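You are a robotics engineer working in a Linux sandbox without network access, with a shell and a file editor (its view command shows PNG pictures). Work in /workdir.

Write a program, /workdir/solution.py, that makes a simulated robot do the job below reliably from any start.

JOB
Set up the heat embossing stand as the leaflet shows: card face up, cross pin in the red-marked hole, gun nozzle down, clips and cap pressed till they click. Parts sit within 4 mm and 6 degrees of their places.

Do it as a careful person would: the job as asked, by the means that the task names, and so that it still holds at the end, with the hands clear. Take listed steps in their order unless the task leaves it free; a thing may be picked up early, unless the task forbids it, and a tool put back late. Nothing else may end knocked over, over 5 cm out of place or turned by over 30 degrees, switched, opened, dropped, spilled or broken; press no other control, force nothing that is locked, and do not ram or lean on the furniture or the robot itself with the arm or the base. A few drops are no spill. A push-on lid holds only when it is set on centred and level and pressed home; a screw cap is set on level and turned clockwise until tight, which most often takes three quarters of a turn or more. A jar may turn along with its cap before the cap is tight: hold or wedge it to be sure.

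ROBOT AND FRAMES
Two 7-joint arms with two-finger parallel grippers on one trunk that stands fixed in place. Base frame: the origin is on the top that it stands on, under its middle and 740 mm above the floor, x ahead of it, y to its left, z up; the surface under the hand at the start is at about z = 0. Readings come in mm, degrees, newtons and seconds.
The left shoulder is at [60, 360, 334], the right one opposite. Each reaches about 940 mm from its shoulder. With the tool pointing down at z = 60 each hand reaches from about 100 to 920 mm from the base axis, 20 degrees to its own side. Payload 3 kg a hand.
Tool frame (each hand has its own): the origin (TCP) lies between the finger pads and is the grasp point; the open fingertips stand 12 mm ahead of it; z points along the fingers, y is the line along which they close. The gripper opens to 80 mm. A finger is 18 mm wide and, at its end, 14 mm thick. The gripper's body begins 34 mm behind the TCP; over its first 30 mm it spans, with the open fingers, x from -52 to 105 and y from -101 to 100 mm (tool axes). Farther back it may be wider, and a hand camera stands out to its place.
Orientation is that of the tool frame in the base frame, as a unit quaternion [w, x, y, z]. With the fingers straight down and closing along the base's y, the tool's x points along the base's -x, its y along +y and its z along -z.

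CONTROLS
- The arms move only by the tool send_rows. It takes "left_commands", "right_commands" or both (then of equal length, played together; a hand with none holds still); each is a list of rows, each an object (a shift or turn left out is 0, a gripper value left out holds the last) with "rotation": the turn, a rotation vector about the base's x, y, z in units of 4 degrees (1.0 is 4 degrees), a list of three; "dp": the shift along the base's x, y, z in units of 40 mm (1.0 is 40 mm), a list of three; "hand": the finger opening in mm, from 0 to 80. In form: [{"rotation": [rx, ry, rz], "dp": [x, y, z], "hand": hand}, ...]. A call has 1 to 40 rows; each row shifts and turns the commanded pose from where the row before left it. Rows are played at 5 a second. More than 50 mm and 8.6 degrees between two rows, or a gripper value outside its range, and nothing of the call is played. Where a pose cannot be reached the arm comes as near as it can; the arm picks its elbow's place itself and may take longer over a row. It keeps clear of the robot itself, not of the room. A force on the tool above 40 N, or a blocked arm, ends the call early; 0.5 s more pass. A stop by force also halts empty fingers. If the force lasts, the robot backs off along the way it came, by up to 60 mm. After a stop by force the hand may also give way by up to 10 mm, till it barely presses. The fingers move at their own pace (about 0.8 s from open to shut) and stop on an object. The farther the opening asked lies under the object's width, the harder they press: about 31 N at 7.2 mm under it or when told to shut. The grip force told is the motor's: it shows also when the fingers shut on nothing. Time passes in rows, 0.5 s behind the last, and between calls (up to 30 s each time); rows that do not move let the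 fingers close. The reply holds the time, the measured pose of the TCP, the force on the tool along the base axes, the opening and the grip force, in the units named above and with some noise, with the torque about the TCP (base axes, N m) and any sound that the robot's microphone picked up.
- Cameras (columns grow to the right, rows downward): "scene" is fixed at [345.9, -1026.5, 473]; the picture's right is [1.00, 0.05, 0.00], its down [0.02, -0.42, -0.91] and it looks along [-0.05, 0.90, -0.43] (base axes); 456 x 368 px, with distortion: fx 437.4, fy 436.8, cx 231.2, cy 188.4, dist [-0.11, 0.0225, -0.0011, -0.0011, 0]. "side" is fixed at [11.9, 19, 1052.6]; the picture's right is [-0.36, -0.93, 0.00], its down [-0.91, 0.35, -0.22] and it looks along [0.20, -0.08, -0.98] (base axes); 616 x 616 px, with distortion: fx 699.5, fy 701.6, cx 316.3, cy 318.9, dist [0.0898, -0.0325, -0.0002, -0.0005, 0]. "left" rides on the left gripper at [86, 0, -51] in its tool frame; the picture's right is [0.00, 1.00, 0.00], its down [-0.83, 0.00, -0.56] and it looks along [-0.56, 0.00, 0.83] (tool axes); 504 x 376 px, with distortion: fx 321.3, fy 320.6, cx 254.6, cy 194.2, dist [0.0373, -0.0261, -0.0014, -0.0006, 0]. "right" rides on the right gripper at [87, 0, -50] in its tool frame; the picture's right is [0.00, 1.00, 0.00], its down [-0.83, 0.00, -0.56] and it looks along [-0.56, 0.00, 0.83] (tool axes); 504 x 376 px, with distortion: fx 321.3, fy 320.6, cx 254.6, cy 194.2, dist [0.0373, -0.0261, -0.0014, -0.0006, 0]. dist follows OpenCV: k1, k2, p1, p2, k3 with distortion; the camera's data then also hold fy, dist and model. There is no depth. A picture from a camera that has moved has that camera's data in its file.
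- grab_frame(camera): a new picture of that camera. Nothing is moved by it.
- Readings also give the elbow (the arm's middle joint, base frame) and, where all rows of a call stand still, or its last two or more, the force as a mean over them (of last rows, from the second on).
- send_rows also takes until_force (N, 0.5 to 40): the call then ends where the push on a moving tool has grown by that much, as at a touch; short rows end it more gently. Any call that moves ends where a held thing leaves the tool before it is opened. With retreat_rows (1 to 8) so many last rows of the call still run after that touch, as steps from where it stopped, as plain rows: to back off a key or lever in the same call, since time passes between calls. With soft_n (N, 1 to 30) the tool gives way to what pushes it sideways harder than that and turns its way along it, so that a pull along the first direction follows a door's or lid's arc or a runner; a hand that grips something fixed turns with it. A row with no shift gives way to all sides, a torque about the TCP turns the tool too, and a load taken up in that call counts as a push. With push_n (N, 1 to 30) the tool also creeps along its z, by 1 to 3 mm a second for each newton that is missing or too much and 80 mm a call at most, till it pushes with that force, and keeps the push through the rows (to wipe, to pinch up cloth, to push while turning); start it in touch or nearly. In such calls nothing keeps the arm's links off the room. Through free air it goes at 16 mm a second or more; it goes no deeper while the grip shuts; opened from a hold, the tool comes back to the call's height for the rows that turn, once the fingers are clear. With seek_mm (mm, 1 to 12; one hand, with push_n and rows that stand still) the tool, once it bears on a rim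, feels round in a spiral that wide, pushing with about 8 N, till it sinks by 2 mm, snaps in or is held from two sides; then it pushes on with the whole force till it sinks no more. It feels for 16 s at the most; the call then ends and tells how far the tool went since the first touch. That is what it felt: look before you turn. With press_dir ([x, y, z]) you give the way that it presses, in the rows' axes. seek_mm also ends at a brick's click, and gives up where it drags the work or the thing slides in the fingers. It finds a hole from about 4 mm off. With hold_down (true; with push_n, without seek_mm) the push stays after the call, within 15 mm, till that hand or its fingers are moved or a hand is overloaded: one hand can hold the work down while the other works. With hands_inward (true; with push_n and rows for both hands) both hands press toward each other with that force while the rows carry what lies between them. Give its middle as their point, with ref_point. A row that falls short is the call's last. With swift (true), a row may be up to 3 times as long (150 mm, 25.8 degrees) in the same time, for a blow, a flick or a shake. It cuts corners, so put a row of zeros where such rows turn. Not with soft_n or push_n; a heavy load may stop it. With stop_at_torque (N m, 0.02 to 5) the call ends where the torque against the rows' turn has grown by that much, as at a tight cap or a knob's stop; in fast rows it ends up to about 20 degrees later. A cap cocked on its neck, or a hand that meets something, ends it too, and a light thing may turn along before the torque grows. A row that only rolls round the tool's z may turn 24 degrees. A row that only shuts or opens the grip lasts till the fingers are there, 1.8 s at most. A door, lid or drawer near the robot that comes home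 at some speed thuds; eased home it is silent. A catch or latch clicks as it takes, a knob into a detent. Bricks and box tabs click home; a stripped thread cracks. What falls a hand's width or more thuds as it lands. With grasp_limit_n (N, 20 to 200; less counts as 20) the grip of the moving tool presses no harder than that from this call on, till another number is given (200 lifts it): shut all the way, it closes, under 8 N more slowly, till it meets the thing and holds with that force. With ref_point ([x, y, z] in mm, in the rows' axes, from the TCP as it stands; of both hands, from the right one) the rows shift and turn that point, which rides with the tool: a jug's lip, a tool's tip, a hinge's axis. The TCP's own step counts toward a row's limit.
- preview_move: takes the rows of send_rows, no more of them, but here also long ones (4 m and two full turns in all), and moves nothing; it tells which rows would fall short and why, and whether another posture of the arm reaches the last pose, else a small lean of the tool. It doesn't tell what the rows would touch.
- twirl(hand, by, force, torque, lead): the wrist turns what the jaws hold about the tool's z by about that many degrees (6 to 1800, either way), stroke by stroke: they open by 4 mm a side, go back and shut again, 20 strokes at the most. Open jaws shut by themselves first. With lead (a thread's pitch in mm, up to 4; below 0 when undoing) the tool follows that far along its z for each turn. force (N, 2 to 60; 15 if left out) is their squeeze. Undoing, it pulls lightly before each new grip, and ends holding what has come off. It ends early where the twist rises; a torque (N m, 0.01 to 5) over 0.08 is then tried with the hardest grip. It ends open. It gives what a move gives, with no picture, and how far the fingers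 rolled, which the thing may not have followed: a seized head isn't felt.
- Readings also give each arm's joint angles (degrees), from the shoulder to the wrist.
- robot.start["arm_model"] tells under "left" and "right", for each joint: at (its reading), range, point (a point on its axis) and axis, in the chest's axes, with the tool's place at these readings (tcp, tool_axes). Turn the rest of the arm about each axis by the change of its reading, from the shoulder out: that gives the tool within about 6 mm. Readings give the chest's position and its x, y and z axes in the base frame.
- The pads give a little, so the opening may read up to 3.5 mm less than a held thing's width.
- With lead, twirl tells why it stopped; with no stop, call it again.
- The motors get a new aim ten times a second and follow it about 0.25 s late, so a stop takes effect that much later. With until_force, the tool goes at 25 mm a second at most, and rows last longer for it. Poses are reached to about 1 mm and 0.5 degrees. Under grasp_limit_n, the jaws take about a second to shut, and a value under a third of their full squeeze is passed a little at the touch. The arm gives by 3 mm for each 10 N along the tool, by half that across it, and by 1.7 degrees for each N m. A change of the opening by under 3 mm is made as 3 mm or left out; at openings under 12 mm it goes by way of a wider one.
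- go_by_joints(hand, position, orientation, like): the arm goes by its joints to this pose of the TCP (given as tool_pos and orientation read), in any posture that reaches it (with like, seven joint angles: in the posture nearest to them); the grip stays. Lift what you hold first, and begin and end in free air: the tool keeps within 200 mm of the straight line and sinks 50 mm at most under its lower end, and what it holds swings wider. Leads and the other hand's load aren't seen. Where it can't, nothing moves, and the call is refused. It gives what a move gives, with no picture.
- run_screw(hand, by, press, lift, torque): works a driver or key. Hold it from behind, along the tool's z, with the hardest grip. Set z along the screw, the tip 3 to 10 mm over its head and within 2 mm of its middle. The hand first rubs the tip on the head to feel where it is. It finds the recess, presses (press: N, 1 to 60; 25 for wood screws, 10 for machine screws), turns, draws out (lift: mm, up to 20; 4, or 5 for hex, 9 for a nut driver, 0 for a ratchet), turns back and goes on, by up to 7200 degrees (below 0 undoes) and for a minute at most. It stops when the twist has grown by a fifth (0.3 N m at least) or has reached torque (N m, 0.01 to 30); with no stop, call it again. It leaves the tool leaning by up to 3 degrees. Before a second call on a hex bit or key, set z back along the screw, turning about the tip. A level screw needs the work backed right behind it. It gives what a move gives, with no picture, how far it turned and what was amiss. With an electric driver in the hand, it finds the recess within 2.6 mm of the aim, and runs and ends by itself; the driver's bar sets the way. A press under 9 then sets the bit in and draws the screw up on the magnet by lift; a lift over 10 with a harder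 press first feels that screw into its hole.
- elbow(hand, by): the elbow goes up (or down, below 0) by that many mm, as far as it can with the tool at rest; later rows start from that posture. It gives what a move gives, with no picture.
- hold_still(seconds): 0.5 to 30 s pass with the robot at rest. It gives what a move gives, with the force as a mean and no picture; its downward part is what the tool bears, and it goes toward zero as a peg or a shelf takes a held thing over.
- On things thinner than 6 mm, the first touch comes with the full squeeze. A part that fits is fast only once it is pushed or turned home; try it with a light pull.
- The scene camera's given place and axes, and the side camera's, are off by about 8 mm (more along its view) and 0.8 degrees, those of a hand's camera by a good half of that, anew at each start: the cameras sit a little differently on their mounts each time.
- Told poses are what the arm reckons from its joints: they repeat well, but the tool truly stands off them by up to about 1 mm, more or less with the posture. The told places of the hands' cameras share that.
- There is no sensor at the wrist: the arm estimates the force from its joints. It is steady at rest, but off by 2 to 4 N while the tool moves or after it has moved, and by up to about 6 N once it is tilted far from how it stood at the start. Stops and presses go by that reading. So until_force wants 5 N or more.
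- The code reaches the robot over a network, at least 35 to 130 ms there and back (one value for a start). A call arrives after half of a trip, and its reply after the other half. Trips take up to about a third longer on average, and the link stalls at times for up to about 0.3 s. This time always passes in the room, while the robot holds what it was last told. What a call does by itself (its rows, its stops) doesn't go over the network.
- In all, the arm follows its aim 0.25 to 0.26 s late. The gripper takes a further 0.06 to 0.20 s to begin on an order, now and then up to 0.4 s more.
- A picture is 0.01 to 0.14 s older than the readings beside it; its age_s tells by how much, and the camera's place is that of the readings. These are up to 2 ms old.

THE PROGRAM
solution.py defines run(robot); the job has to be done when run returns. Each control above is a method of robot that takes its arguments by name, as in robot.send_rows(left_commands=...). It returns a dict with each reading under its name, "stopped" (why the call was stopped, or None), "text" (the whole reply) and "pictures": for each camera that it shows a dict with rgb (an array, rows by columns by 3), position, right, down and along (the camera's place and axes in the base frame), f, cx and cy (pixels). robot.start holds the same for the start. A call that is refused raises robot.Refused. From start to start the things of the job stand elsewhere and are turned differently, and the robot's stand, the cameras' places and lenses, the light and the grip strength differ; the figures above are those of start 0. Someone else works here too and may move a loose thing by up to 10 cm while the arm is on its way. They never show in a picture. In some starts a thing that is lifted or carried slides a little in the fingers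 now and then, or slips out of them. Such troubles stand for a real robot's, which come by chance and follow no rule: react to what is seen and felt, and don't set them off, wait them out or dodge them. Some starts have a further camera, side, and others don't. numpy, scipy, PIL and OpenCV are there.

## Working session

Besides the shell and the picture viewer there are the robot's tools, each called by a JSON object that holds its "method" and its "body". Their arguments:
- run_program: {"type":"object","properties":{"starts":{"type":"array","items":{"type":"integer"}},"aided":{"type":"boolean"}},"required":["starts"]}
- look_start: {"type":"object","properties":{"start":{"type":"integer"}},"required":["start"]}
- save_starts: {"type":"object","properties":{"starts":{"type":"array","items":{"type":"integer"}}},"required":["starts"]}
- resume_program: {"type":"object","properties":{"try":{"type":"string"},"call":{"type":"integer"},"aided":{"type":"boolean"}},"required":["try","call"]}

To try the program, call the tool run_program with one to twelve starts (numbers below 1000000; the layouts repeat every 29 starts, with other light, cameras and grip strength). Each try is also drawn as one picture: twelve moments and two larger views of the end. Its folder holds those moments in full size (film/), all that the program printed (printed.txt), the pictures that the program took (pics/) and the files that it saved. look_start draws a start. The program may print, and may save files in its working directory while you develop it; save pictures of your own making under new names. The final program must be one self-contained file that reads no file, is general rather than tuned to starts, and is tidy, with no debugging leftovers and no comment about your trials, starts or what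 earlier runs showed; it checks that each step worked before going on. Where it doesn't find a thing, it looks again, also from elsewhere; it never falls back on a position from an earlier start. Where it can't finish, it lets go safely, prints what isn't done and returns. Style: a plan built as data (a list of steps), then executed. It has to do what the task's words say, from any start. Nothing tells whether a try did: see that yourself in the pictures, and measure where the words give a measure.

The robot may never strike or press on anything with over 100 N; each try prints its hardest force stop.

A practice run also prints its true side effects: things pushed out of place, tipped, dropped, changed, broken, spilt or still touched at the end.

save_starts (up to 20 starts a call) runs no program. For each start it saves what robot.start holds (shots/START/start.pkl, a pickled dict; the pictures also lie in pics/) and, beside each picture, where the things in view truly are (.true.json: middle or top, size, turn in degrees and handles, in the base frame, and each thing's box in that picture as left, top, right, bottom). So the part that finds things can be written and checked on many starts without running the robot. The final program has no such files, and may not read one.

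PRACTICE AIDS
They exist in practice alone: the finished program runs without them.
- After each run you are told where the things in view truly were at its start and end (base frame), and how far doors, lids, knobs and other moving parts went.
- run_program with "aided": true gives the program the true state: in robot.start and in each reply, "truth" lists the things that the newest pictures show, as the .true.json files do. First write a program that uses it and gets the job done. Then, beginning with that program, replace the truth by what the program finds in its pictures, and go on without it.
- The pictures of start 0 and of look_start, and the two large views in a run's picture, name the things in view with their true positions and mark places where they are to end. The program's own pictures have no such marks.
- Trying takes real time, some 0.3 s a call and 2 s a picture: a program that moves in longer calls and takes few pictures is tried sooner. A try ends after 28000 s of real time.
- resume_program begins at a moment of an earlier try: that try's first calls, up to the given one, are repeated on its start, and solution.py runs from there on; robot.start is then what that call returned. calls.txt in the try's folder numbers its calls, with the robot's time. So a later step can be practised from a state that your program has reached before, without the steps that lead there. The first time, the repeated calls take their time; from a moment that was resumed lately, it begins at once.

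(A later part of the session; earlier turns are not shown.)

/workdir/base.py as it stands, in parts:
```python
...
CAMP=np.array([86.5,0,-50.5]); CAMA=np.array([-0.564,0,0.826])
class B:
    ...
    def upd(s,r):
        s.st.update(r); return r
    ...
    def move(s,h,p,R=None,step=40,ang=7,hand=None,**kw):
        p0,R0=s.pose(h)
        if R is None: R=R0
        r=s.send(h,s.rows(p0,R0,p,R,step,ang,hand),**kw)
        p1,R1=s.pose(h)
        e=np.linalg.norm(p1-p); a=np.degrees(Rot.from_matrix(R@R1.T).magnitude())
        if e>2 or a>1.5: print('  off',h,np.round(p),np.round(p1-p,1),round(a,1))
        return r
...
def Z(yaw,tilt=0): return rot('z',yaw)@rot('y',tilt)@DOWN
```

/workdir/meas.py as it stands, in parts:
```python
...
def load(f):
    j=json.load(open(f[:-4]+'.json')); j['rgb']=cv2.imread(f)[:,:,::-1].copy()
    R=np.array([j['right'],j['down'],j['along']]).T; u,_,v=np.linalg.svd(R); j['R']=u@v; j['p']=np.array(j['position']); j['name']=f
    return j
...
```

```bash
cd /workdir; ls runs/007_start1/pics | grep png | tr '\n' ' '; cat runs/007_start1/calls.txt | head -20; cat s2.py s3.py | head -80; cat mont.py
```

```text
000_left.png 000_right.png 000_scene.png 000_side.png 006_left.png 008_left.png 010_left.png 013_left.png 015_left.png 021_left.png 023_left.png 027_left.png 028_scene.png 032_left.png 034_scene.png 041_left.png 046_left.png 047_scene.png 051_left.png 052_scene.png 059_left.png 065_left.png 066_scene.png 068_scene.png 074_scene.png 078_left.png 079_scene.png 1 0.1 s preview_move
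2 2.3 s send_rows
3 3.4 s send_rows
4 5.6 s send_rows
5 5.8 s grab_frame
6 7.9 s send_rows
7 8.1 s grab_frame
8 10.1 s send_rows
9 10.2 s grab_frame
10 12.3 s send_rows
11 12.5 s grab_frame
12 14.9 s send_rows
13 15.1 s grab_frame
14 15.9 s send_rows
15 17.6 s send_rows
16 19.1 s send_rows
17 20.6 s send_rows
18 20.8 s grab_frame
19 22.4 s send_rows
20 22.6 s grab_frame
from shape import *
import pickle
par=pickle.load(open('v/par.pkl','rb'))
par.update(cams('l'))
I=np.eye(3)
def V(ns,k): return [(pic('005',n),k) for n in ns]
def P(p,k): return np.array([p[k+'x'],p[k+'y'],p[k+'z']])
Ry=Rot.from_euler('x',-90,degrees=True).as_matrix()  # local z -> +y
def go(new,free,sc,views,Rs=(8,5,3,2,2)):
    global par
    par.update(new); par,ims=fit(par,free,sc,views,Rs=Rs); return ims
out=[]
# pin
pin=lambda p:[([tube(0,0,0,p['hl'],p['hd'],bevel=p['pb']),tube(0,0,p['hl'],p['s1'],p['shd'],show='s'),tube(0,0,p['s1'],p['s2'],p['shd'],p['tipd'],show='st',n=12)],Ry,P(p,'pin'))]
new=dict(hl=16,hd=18,pb=1.5,s1=52,s2=56,shd=6,tipd=3,pinx=356,piny=-416,pinz=18)
out+=go(new,list(new),pin,V((22,25,27,30,32),'a'))[:3]
gun=lambda p:[([tube(0,0,0,p['g1'],p['gd'],bevel=p['gb'],show='bs'),tube(0,0,p['g1'],p['g2'],p['gd']),tube(0,0,p['g2'],p['g3'],p['nd'],show='ts'),tube(0,0,p['g3'],p['g4'],p['n0'],p['n1'],show='ts')],Ry,P(p,'gun'))]
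new=dict(g1=38,g2=143,g3=162,g4=190,gd=46,gb=7,nd=35,n0=30,n1=18,gunx=446,guny=-555,gunz=32)
out+=go(new,list(new),gun,V((32,34,37,39),'a'))[:3]
pot=lambda p:[([tube(0,0,0,p['p1'],p['pb0'],bevel=p['pbv'],show='bs'),tube(0,0,p['p1'],p['p2'],p['lid'],bevel=p['lbv']),tube(0,0,p['p1'],p['p2']+0.01,p['disc'],show='t')],R,P(p,k)) for k,R in (('go',I),('si',Rot.from_euler('zy',[0,p['sit']],degrees=True).as_matrix()))]
new=dict(p1=28,p2=38,pb0=31,pbv=1.5,lid=34,lbv=1,disc=27,gox=228,goy=-95,goz=9,six=153,siy=-129,siz=16,sit=-88)
out+=go(new,list(new),pot,V((45,47,50),'a'))[:3]
mont(out,3,'v/a.png')
pickle.dump(par,open('v/par2.pkl','wb'))
out=[]
card=lambda p:[([box(0,0,0,3,54,80)],I,P(p,'ca'))]
hold=lambda p:[([box(0,0,0,32,p['so'],p['so'],hole=p['si']),box(-p['ad']/2,0,p['b0'],p['b1'],p['ad']-38,p['bw'],show='tb'),tube(-p['ad'],0,0,p['r1'],p['r_o'],hole=p['r_i'])],I,P(p,'ho'))]
cap=lambda p:[([tube(0,0,0,p['c1'],p['cd'],bevel=p['cb'])],I,P(p,'cp'))]
clip=lambda p:[([tube(0,0,0,p['k1'],p['kd'],bevel=p['kb0']),tube(0,0,p['k1'],p['k2'],p['kk'],bevel=p['kb'],show='ts')],I,P(p,'cl'))]
par.update(cax=330,cay=105,caz=18,so=31,si=21,ad=76,b0=0,b1=14,bw=13,r1=16,r_o=54,r_i=37,hox=365.5,hoy=-5,hoz=9,c1=16,cd=28,cb=2,cpx=203.5,cpy=-10,cpz=9,k1=4,kd=34,kb0=.5,k2=18,kk=18,kb=2,clx=203.5,cly=128,clz=9)
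allp=lambda p:card(p)+hold(p)+cap(p)+clip(p)
vs=V((54,57,60,62,65,72,74,77,79,81),'l')
go({},['l0','l1','l2'],allp,vs,Rs=(25,15,10))
go({},list(cams('l')),allp,vs,Rs=(6,4,3))
ims=go({},list(cams('l'))+'so si ad b0 b1 bw r1 r_o r_i hox hoy c1 cd cb cpx cpy k1 kd k2 kk kb clx cly cax cay caz'.split(),allp,vs,Rs=(5,4,3,2))
mont(ims[:9],3,'v/b.png')
pickle.dump(par,open('v/par2.pkl','wb'))
from shape import *
import pickle
par=pickle.load(open('v/par2.pkl','rb'))
I=np.eye(3)
vs=[(pic('005',n),'l') for n in (85,88,92,94)]
def sc(p):
    R=Rot.from_euler('xyz',[p['ax'],p['ay'],p['az']],degrees=True).as_matrix()
    return [([box(0,0,22,150,20,20,show='ts'),tube(0,0,150,158,p['sd2'],show='ts',n=12)],R,np.array([p['X'],p['Y'],9]))]+[([box(0,0,0,p['wh'],p['wo'],p['wo'],hole=p['wi'])],I,np.array([p['WX'],p['WY'],9]))]
new=dict(ax=0,ay=0,az=0,X=441,Y=-16,sd2=8,wh=22,wo=36,wi=22,WX=441,WY=-16)
par.update(new); par,ims=fit(par,list(new),sc,vs,Rs=(8,5,3,2))
c=np.array([par['l%d'%i] for i in range(6)])
_,R,p=sc(par)[0]
out=[]
for n,face in ((85,'x'),(88,'x'),(92,'y'),(94,'y')):
    j=pic('005',n); S=7
    z,u=np.meshgrid(np.arange(165,0,-1/S),np.arange(-20,20,1/S),indexing='ij')
    P=np.c_[np.full(z.size,-10),-u.ravel(),z.ravel()] if face=='x' else np.c_[-u.ravel(),np.full(z.size,10),z.ravel()]
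    uv=proj(j,c,P@R.T+p).astype(np.float32).reshape(*z.shape,2)
    im=cv2.remap(j['rgb'],uv[...,0],uv[...,1],cv2.INTER_CUBIC)[:,:,::-1].copy()
    for k in range(0,165,5): cv2.putText(im,str(k),(0,int((165-k)*S)+4),0,.4,(0,255,255)); cv2.line(im,(30,int((165-k)*S)),(75,int((165-k)*S)),(0,255,255))
    out.append(im)
mont(out,4,'v/a.png')
import sys,cv2,numpy as np
def mont(ims,cols,out,scale=1):
    ims=[cv2.imread(i) if isinstance(i,str) else i for i in ims]
    h=max(i.shape[0] for i in ims);w=max(i.shape[1] for i in ims)
    rows=(len(ims)+cols-1)//cols
    M=np.zeros((rows*h,cols*w,3),np.uint8)
    for k,i in enumerate(ims):
        M[k//cols*h:k//cols*h+i.shape[0],k%cols*w:k%cols*w+i.shape[1]]=i
    if scale!=1: M=cv2.resize(M,None,fx=scale,fy=scale,interpolation=cv2.INTER_CUBIC if scale>1 else cv2.INTER_AREA)
    cv2.imwrite(out,M)
if __name__=='__main__':
    mont(sys.argv[4:],int(sys.argv[2]),sys.argv[1],float(sys.argv[3]))
```

```bash
cd /workdir; python3 mont.py v/a.png 4 0.95 $(for s in 2 5 9 13 17 20 24 27 31 34 36 38; do echo shots/$s/pics/000_scene.png; done)
```

```text
(no output)
```

View /workdir/v/a.png

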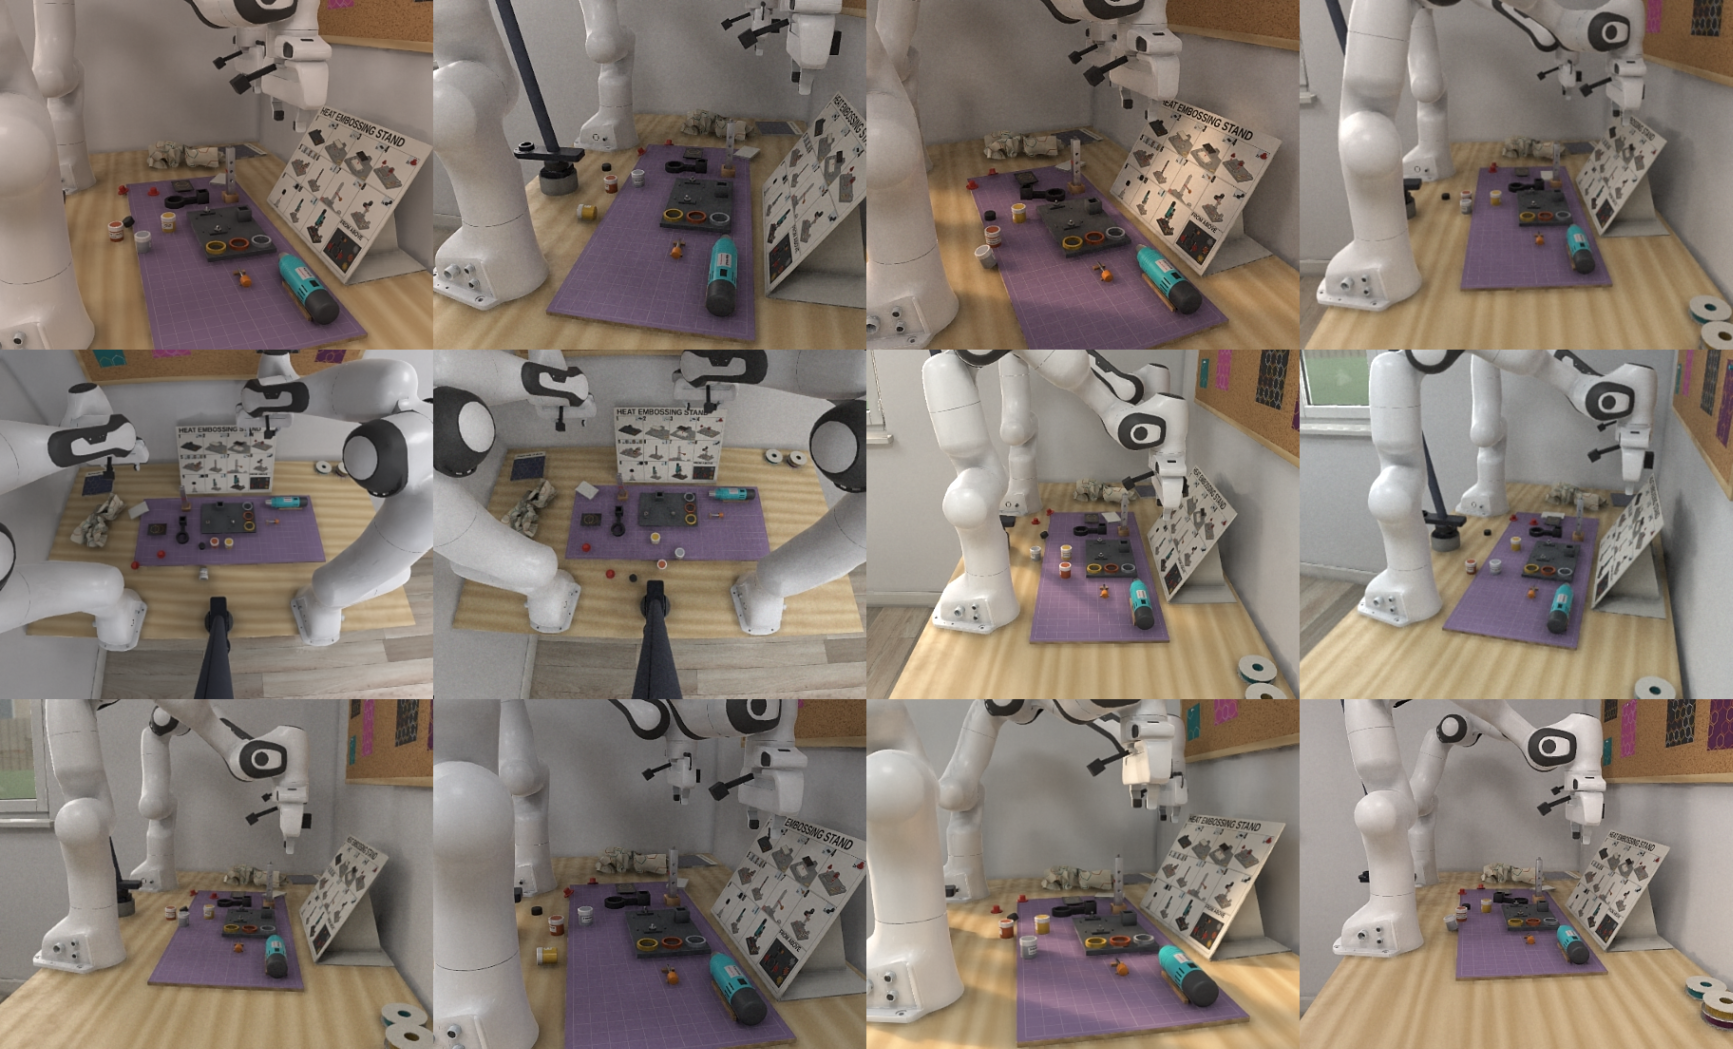

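```bash
cd /workdir; python3 mont.py v/b.png 3 1.2 runs/007_start1/pics/{006,008,010,013,015}_left.png shots/7/pics/000_right.png; python3 -c "
import pickle;p=pickle.load(open('v/par2.pkl','rb'));print({k:round(float(v),2) for k,v in p.items()})"
```

```text
{'h': 11.23, 'bv': 2.34, 'cx': 47.99, 'cy': 35.43, 'ch': 39.67, 'co': 32.75, 'ci': 20.46, 'rs': 50.03, 'ry': -85.55, 'rh': 18.96, 'ro': 42.07, 'ri': 33.11, 'tx': -28.16, 'ty': 35.37, 'sy': 52.98, 'by': 52.84, 'bh': 16.52, 'ba': 39.45, 'bb': 16.0, 'sh': 22.34, 'sd': 16.0, 'ph': 29.12, 'pd': 5.78, 'ux': 30.61, 'uy': 35.53, 'uh': 14.31, 'a0': 3.2, 'a1': 6.2, 'a2': -8.31, 'a3': -0.35, 'a4': 0.06, 'a5': 0.05, 'b0': -0.2, 'b1': 15.92, 'b2': -6.17, 'b3': -0.2, 'b4': 0.42, 'b5': -1.31, 'x': 380.41, 'y': -200.7, 'z': 11.17, 'w': -0.1, 'af': 0.0, 'bf': 0.0, 'l0': 1.56, 'l1': 0.81, 'l2': -0.95, 'l3': -0.16, 'l4': 0.05, 'l5': -0.2, 'hl': 16.71, 'hd': 18.18, 'pb': 2.94, 's1': 54.46, 's2': 56.58, 'shd': 5.28, 'tipd': 1.91, 'pinx': 355.84, 'piny': -416.87, 'pinz': 17.33, 'g1': 40.02, 'g2': 146.2, 'g3': 164.04, 'g4': 190.21, 'gd': 46.22, 'gb': 7.27, 'nd': 37.31, 'n0': 33.52, 'n1': 19.28, 'gunx': 445.95, 'guny': -555.26, 'gunz': 31.35, 'p1': 26.93, 'p2': 37.18, 'pb0': 32.27, 'pbv': 1.36, 'lid': 34.34, 'lbv': 0.78, 'disc': 27.0, 'gox': 228.19, 'goy': -95.23, 'goz': 8.59, 'six': 151.72, 'siy': -128.93, 'siz': 15.69, 'sit': -87.75, 'cax': 330.99, 'cay': 104.01, 'caz': 17.69, 'so': 30.31, 'si': 20.76, 'ad': 76.08, 'bw': 13.07, 'r1': 16.0, 'r_o': 53.66, 'r_i': 37.85, 'hox': 366.28, 'hoy': -5.8, 'hoz': 9.0, 'c1': 13.8, 'cd': 26.94, 'cb': -0.83, 'cpx': 204.6, 'cpy': -10.91, 'cpz': 9.0, 'k1': 2.8, 'kd': 34.14, 'kb0': 0.5, 'k2': 17.75, 'kk': 18.21, 'kb': 2.46, 'clx': 204.71, 'cly': 127.28, 'clz': 9.0}
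```

View /workdir/v/b.png

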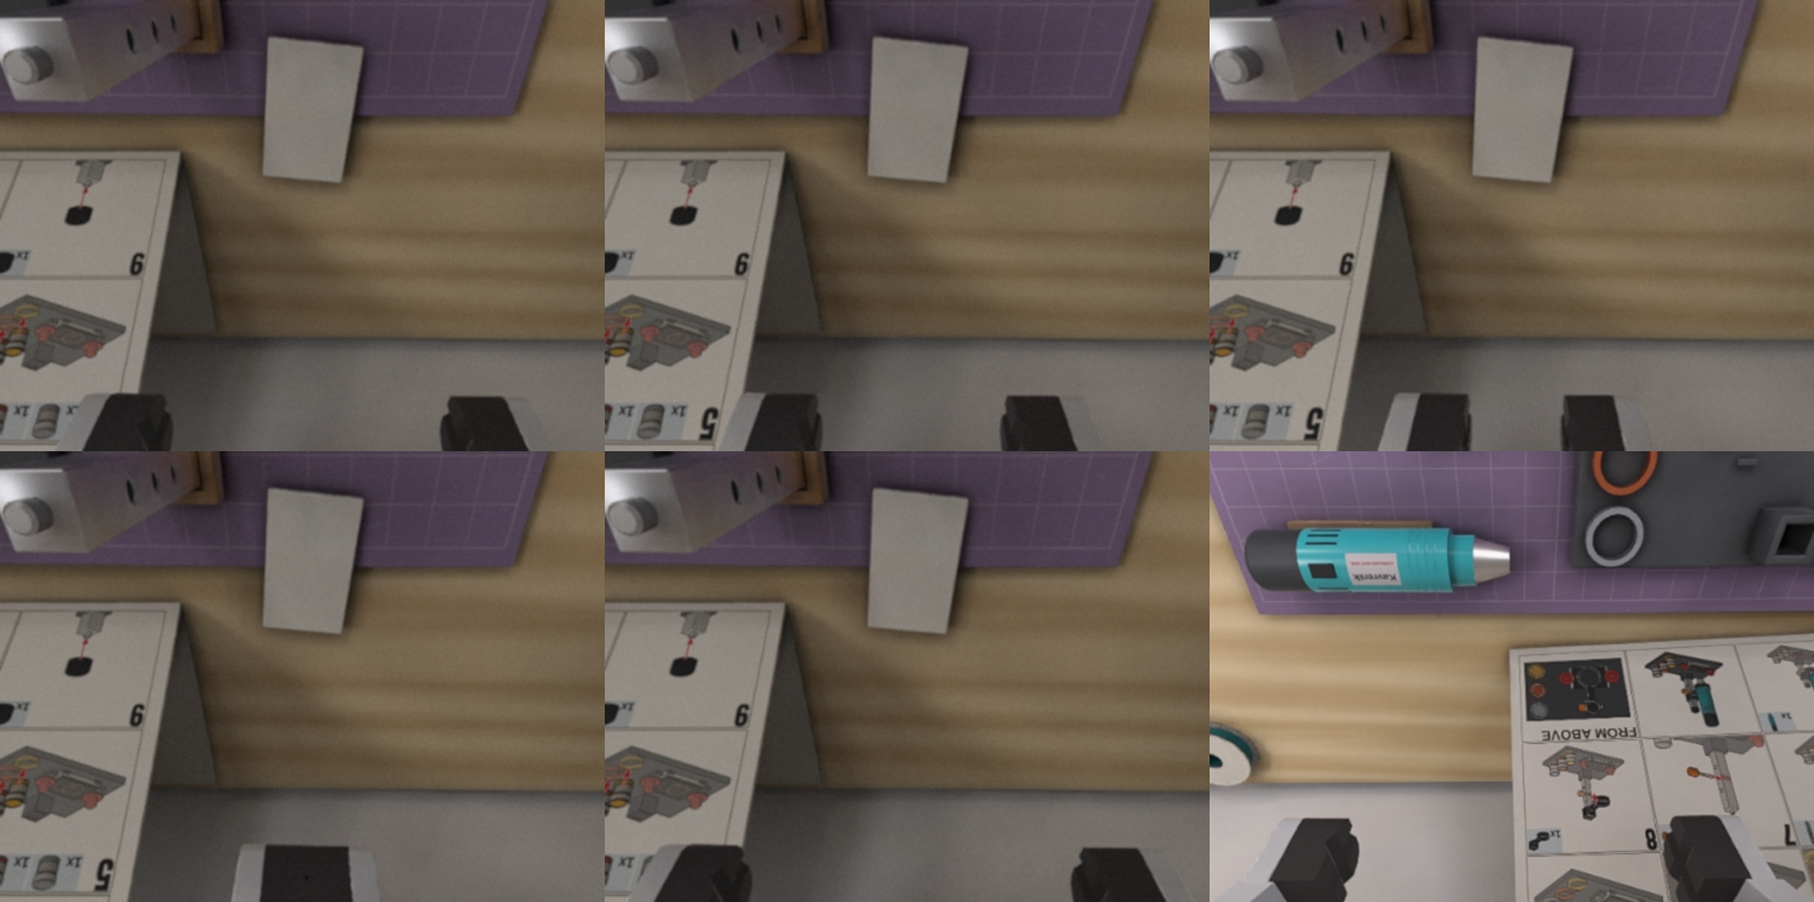

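```bash
cd /workdir; cat base.py > solution.py; cat >> solution.py <<'E'
def run(robot):
    b=B(robot); T={}
    def note(r):
        for t in r.get('truth',[]): T[(t['name'],tuple(np.round(np.array(t['centre'])/10)))]=t
    note(robot.start)
    def cam(h,c,R):
        b.move(h,np.array(c,float)-R@CAMP,R,step=48,ang=8); note(b.upd(robot.grab_frame(camera=h)))
    PARK={'left':[350,520,330],'right':[350,-520,330]}
    b.move('right',PARK['right'],Z(0),step=48)
    base=np.array([t for t in T.values() if t['name']=='stand base'][0]['centre'],float)
    for h,pts in (('left',[(400,290,20),(400,60,20),(240,100,34),(260,300,34)]),('right',[(400,-400,20),(400,-170,20),(240,-70,34),(260,-270,34)])):
        for x,y,t in pts: cam(h,[x,y,400],Z(0,t))
        s=1 if h=='left' else -1
        for R in (Z(-50*s,10),Z(50*s,20)):
            cam(h,base-R@CAMA*330,R)
        b.move(h,PARK[h],Z(0),step=48,ang=8)
    json.dump(list(T.values()),open('truth.json','w'))
E
```

```text
(no output)
```

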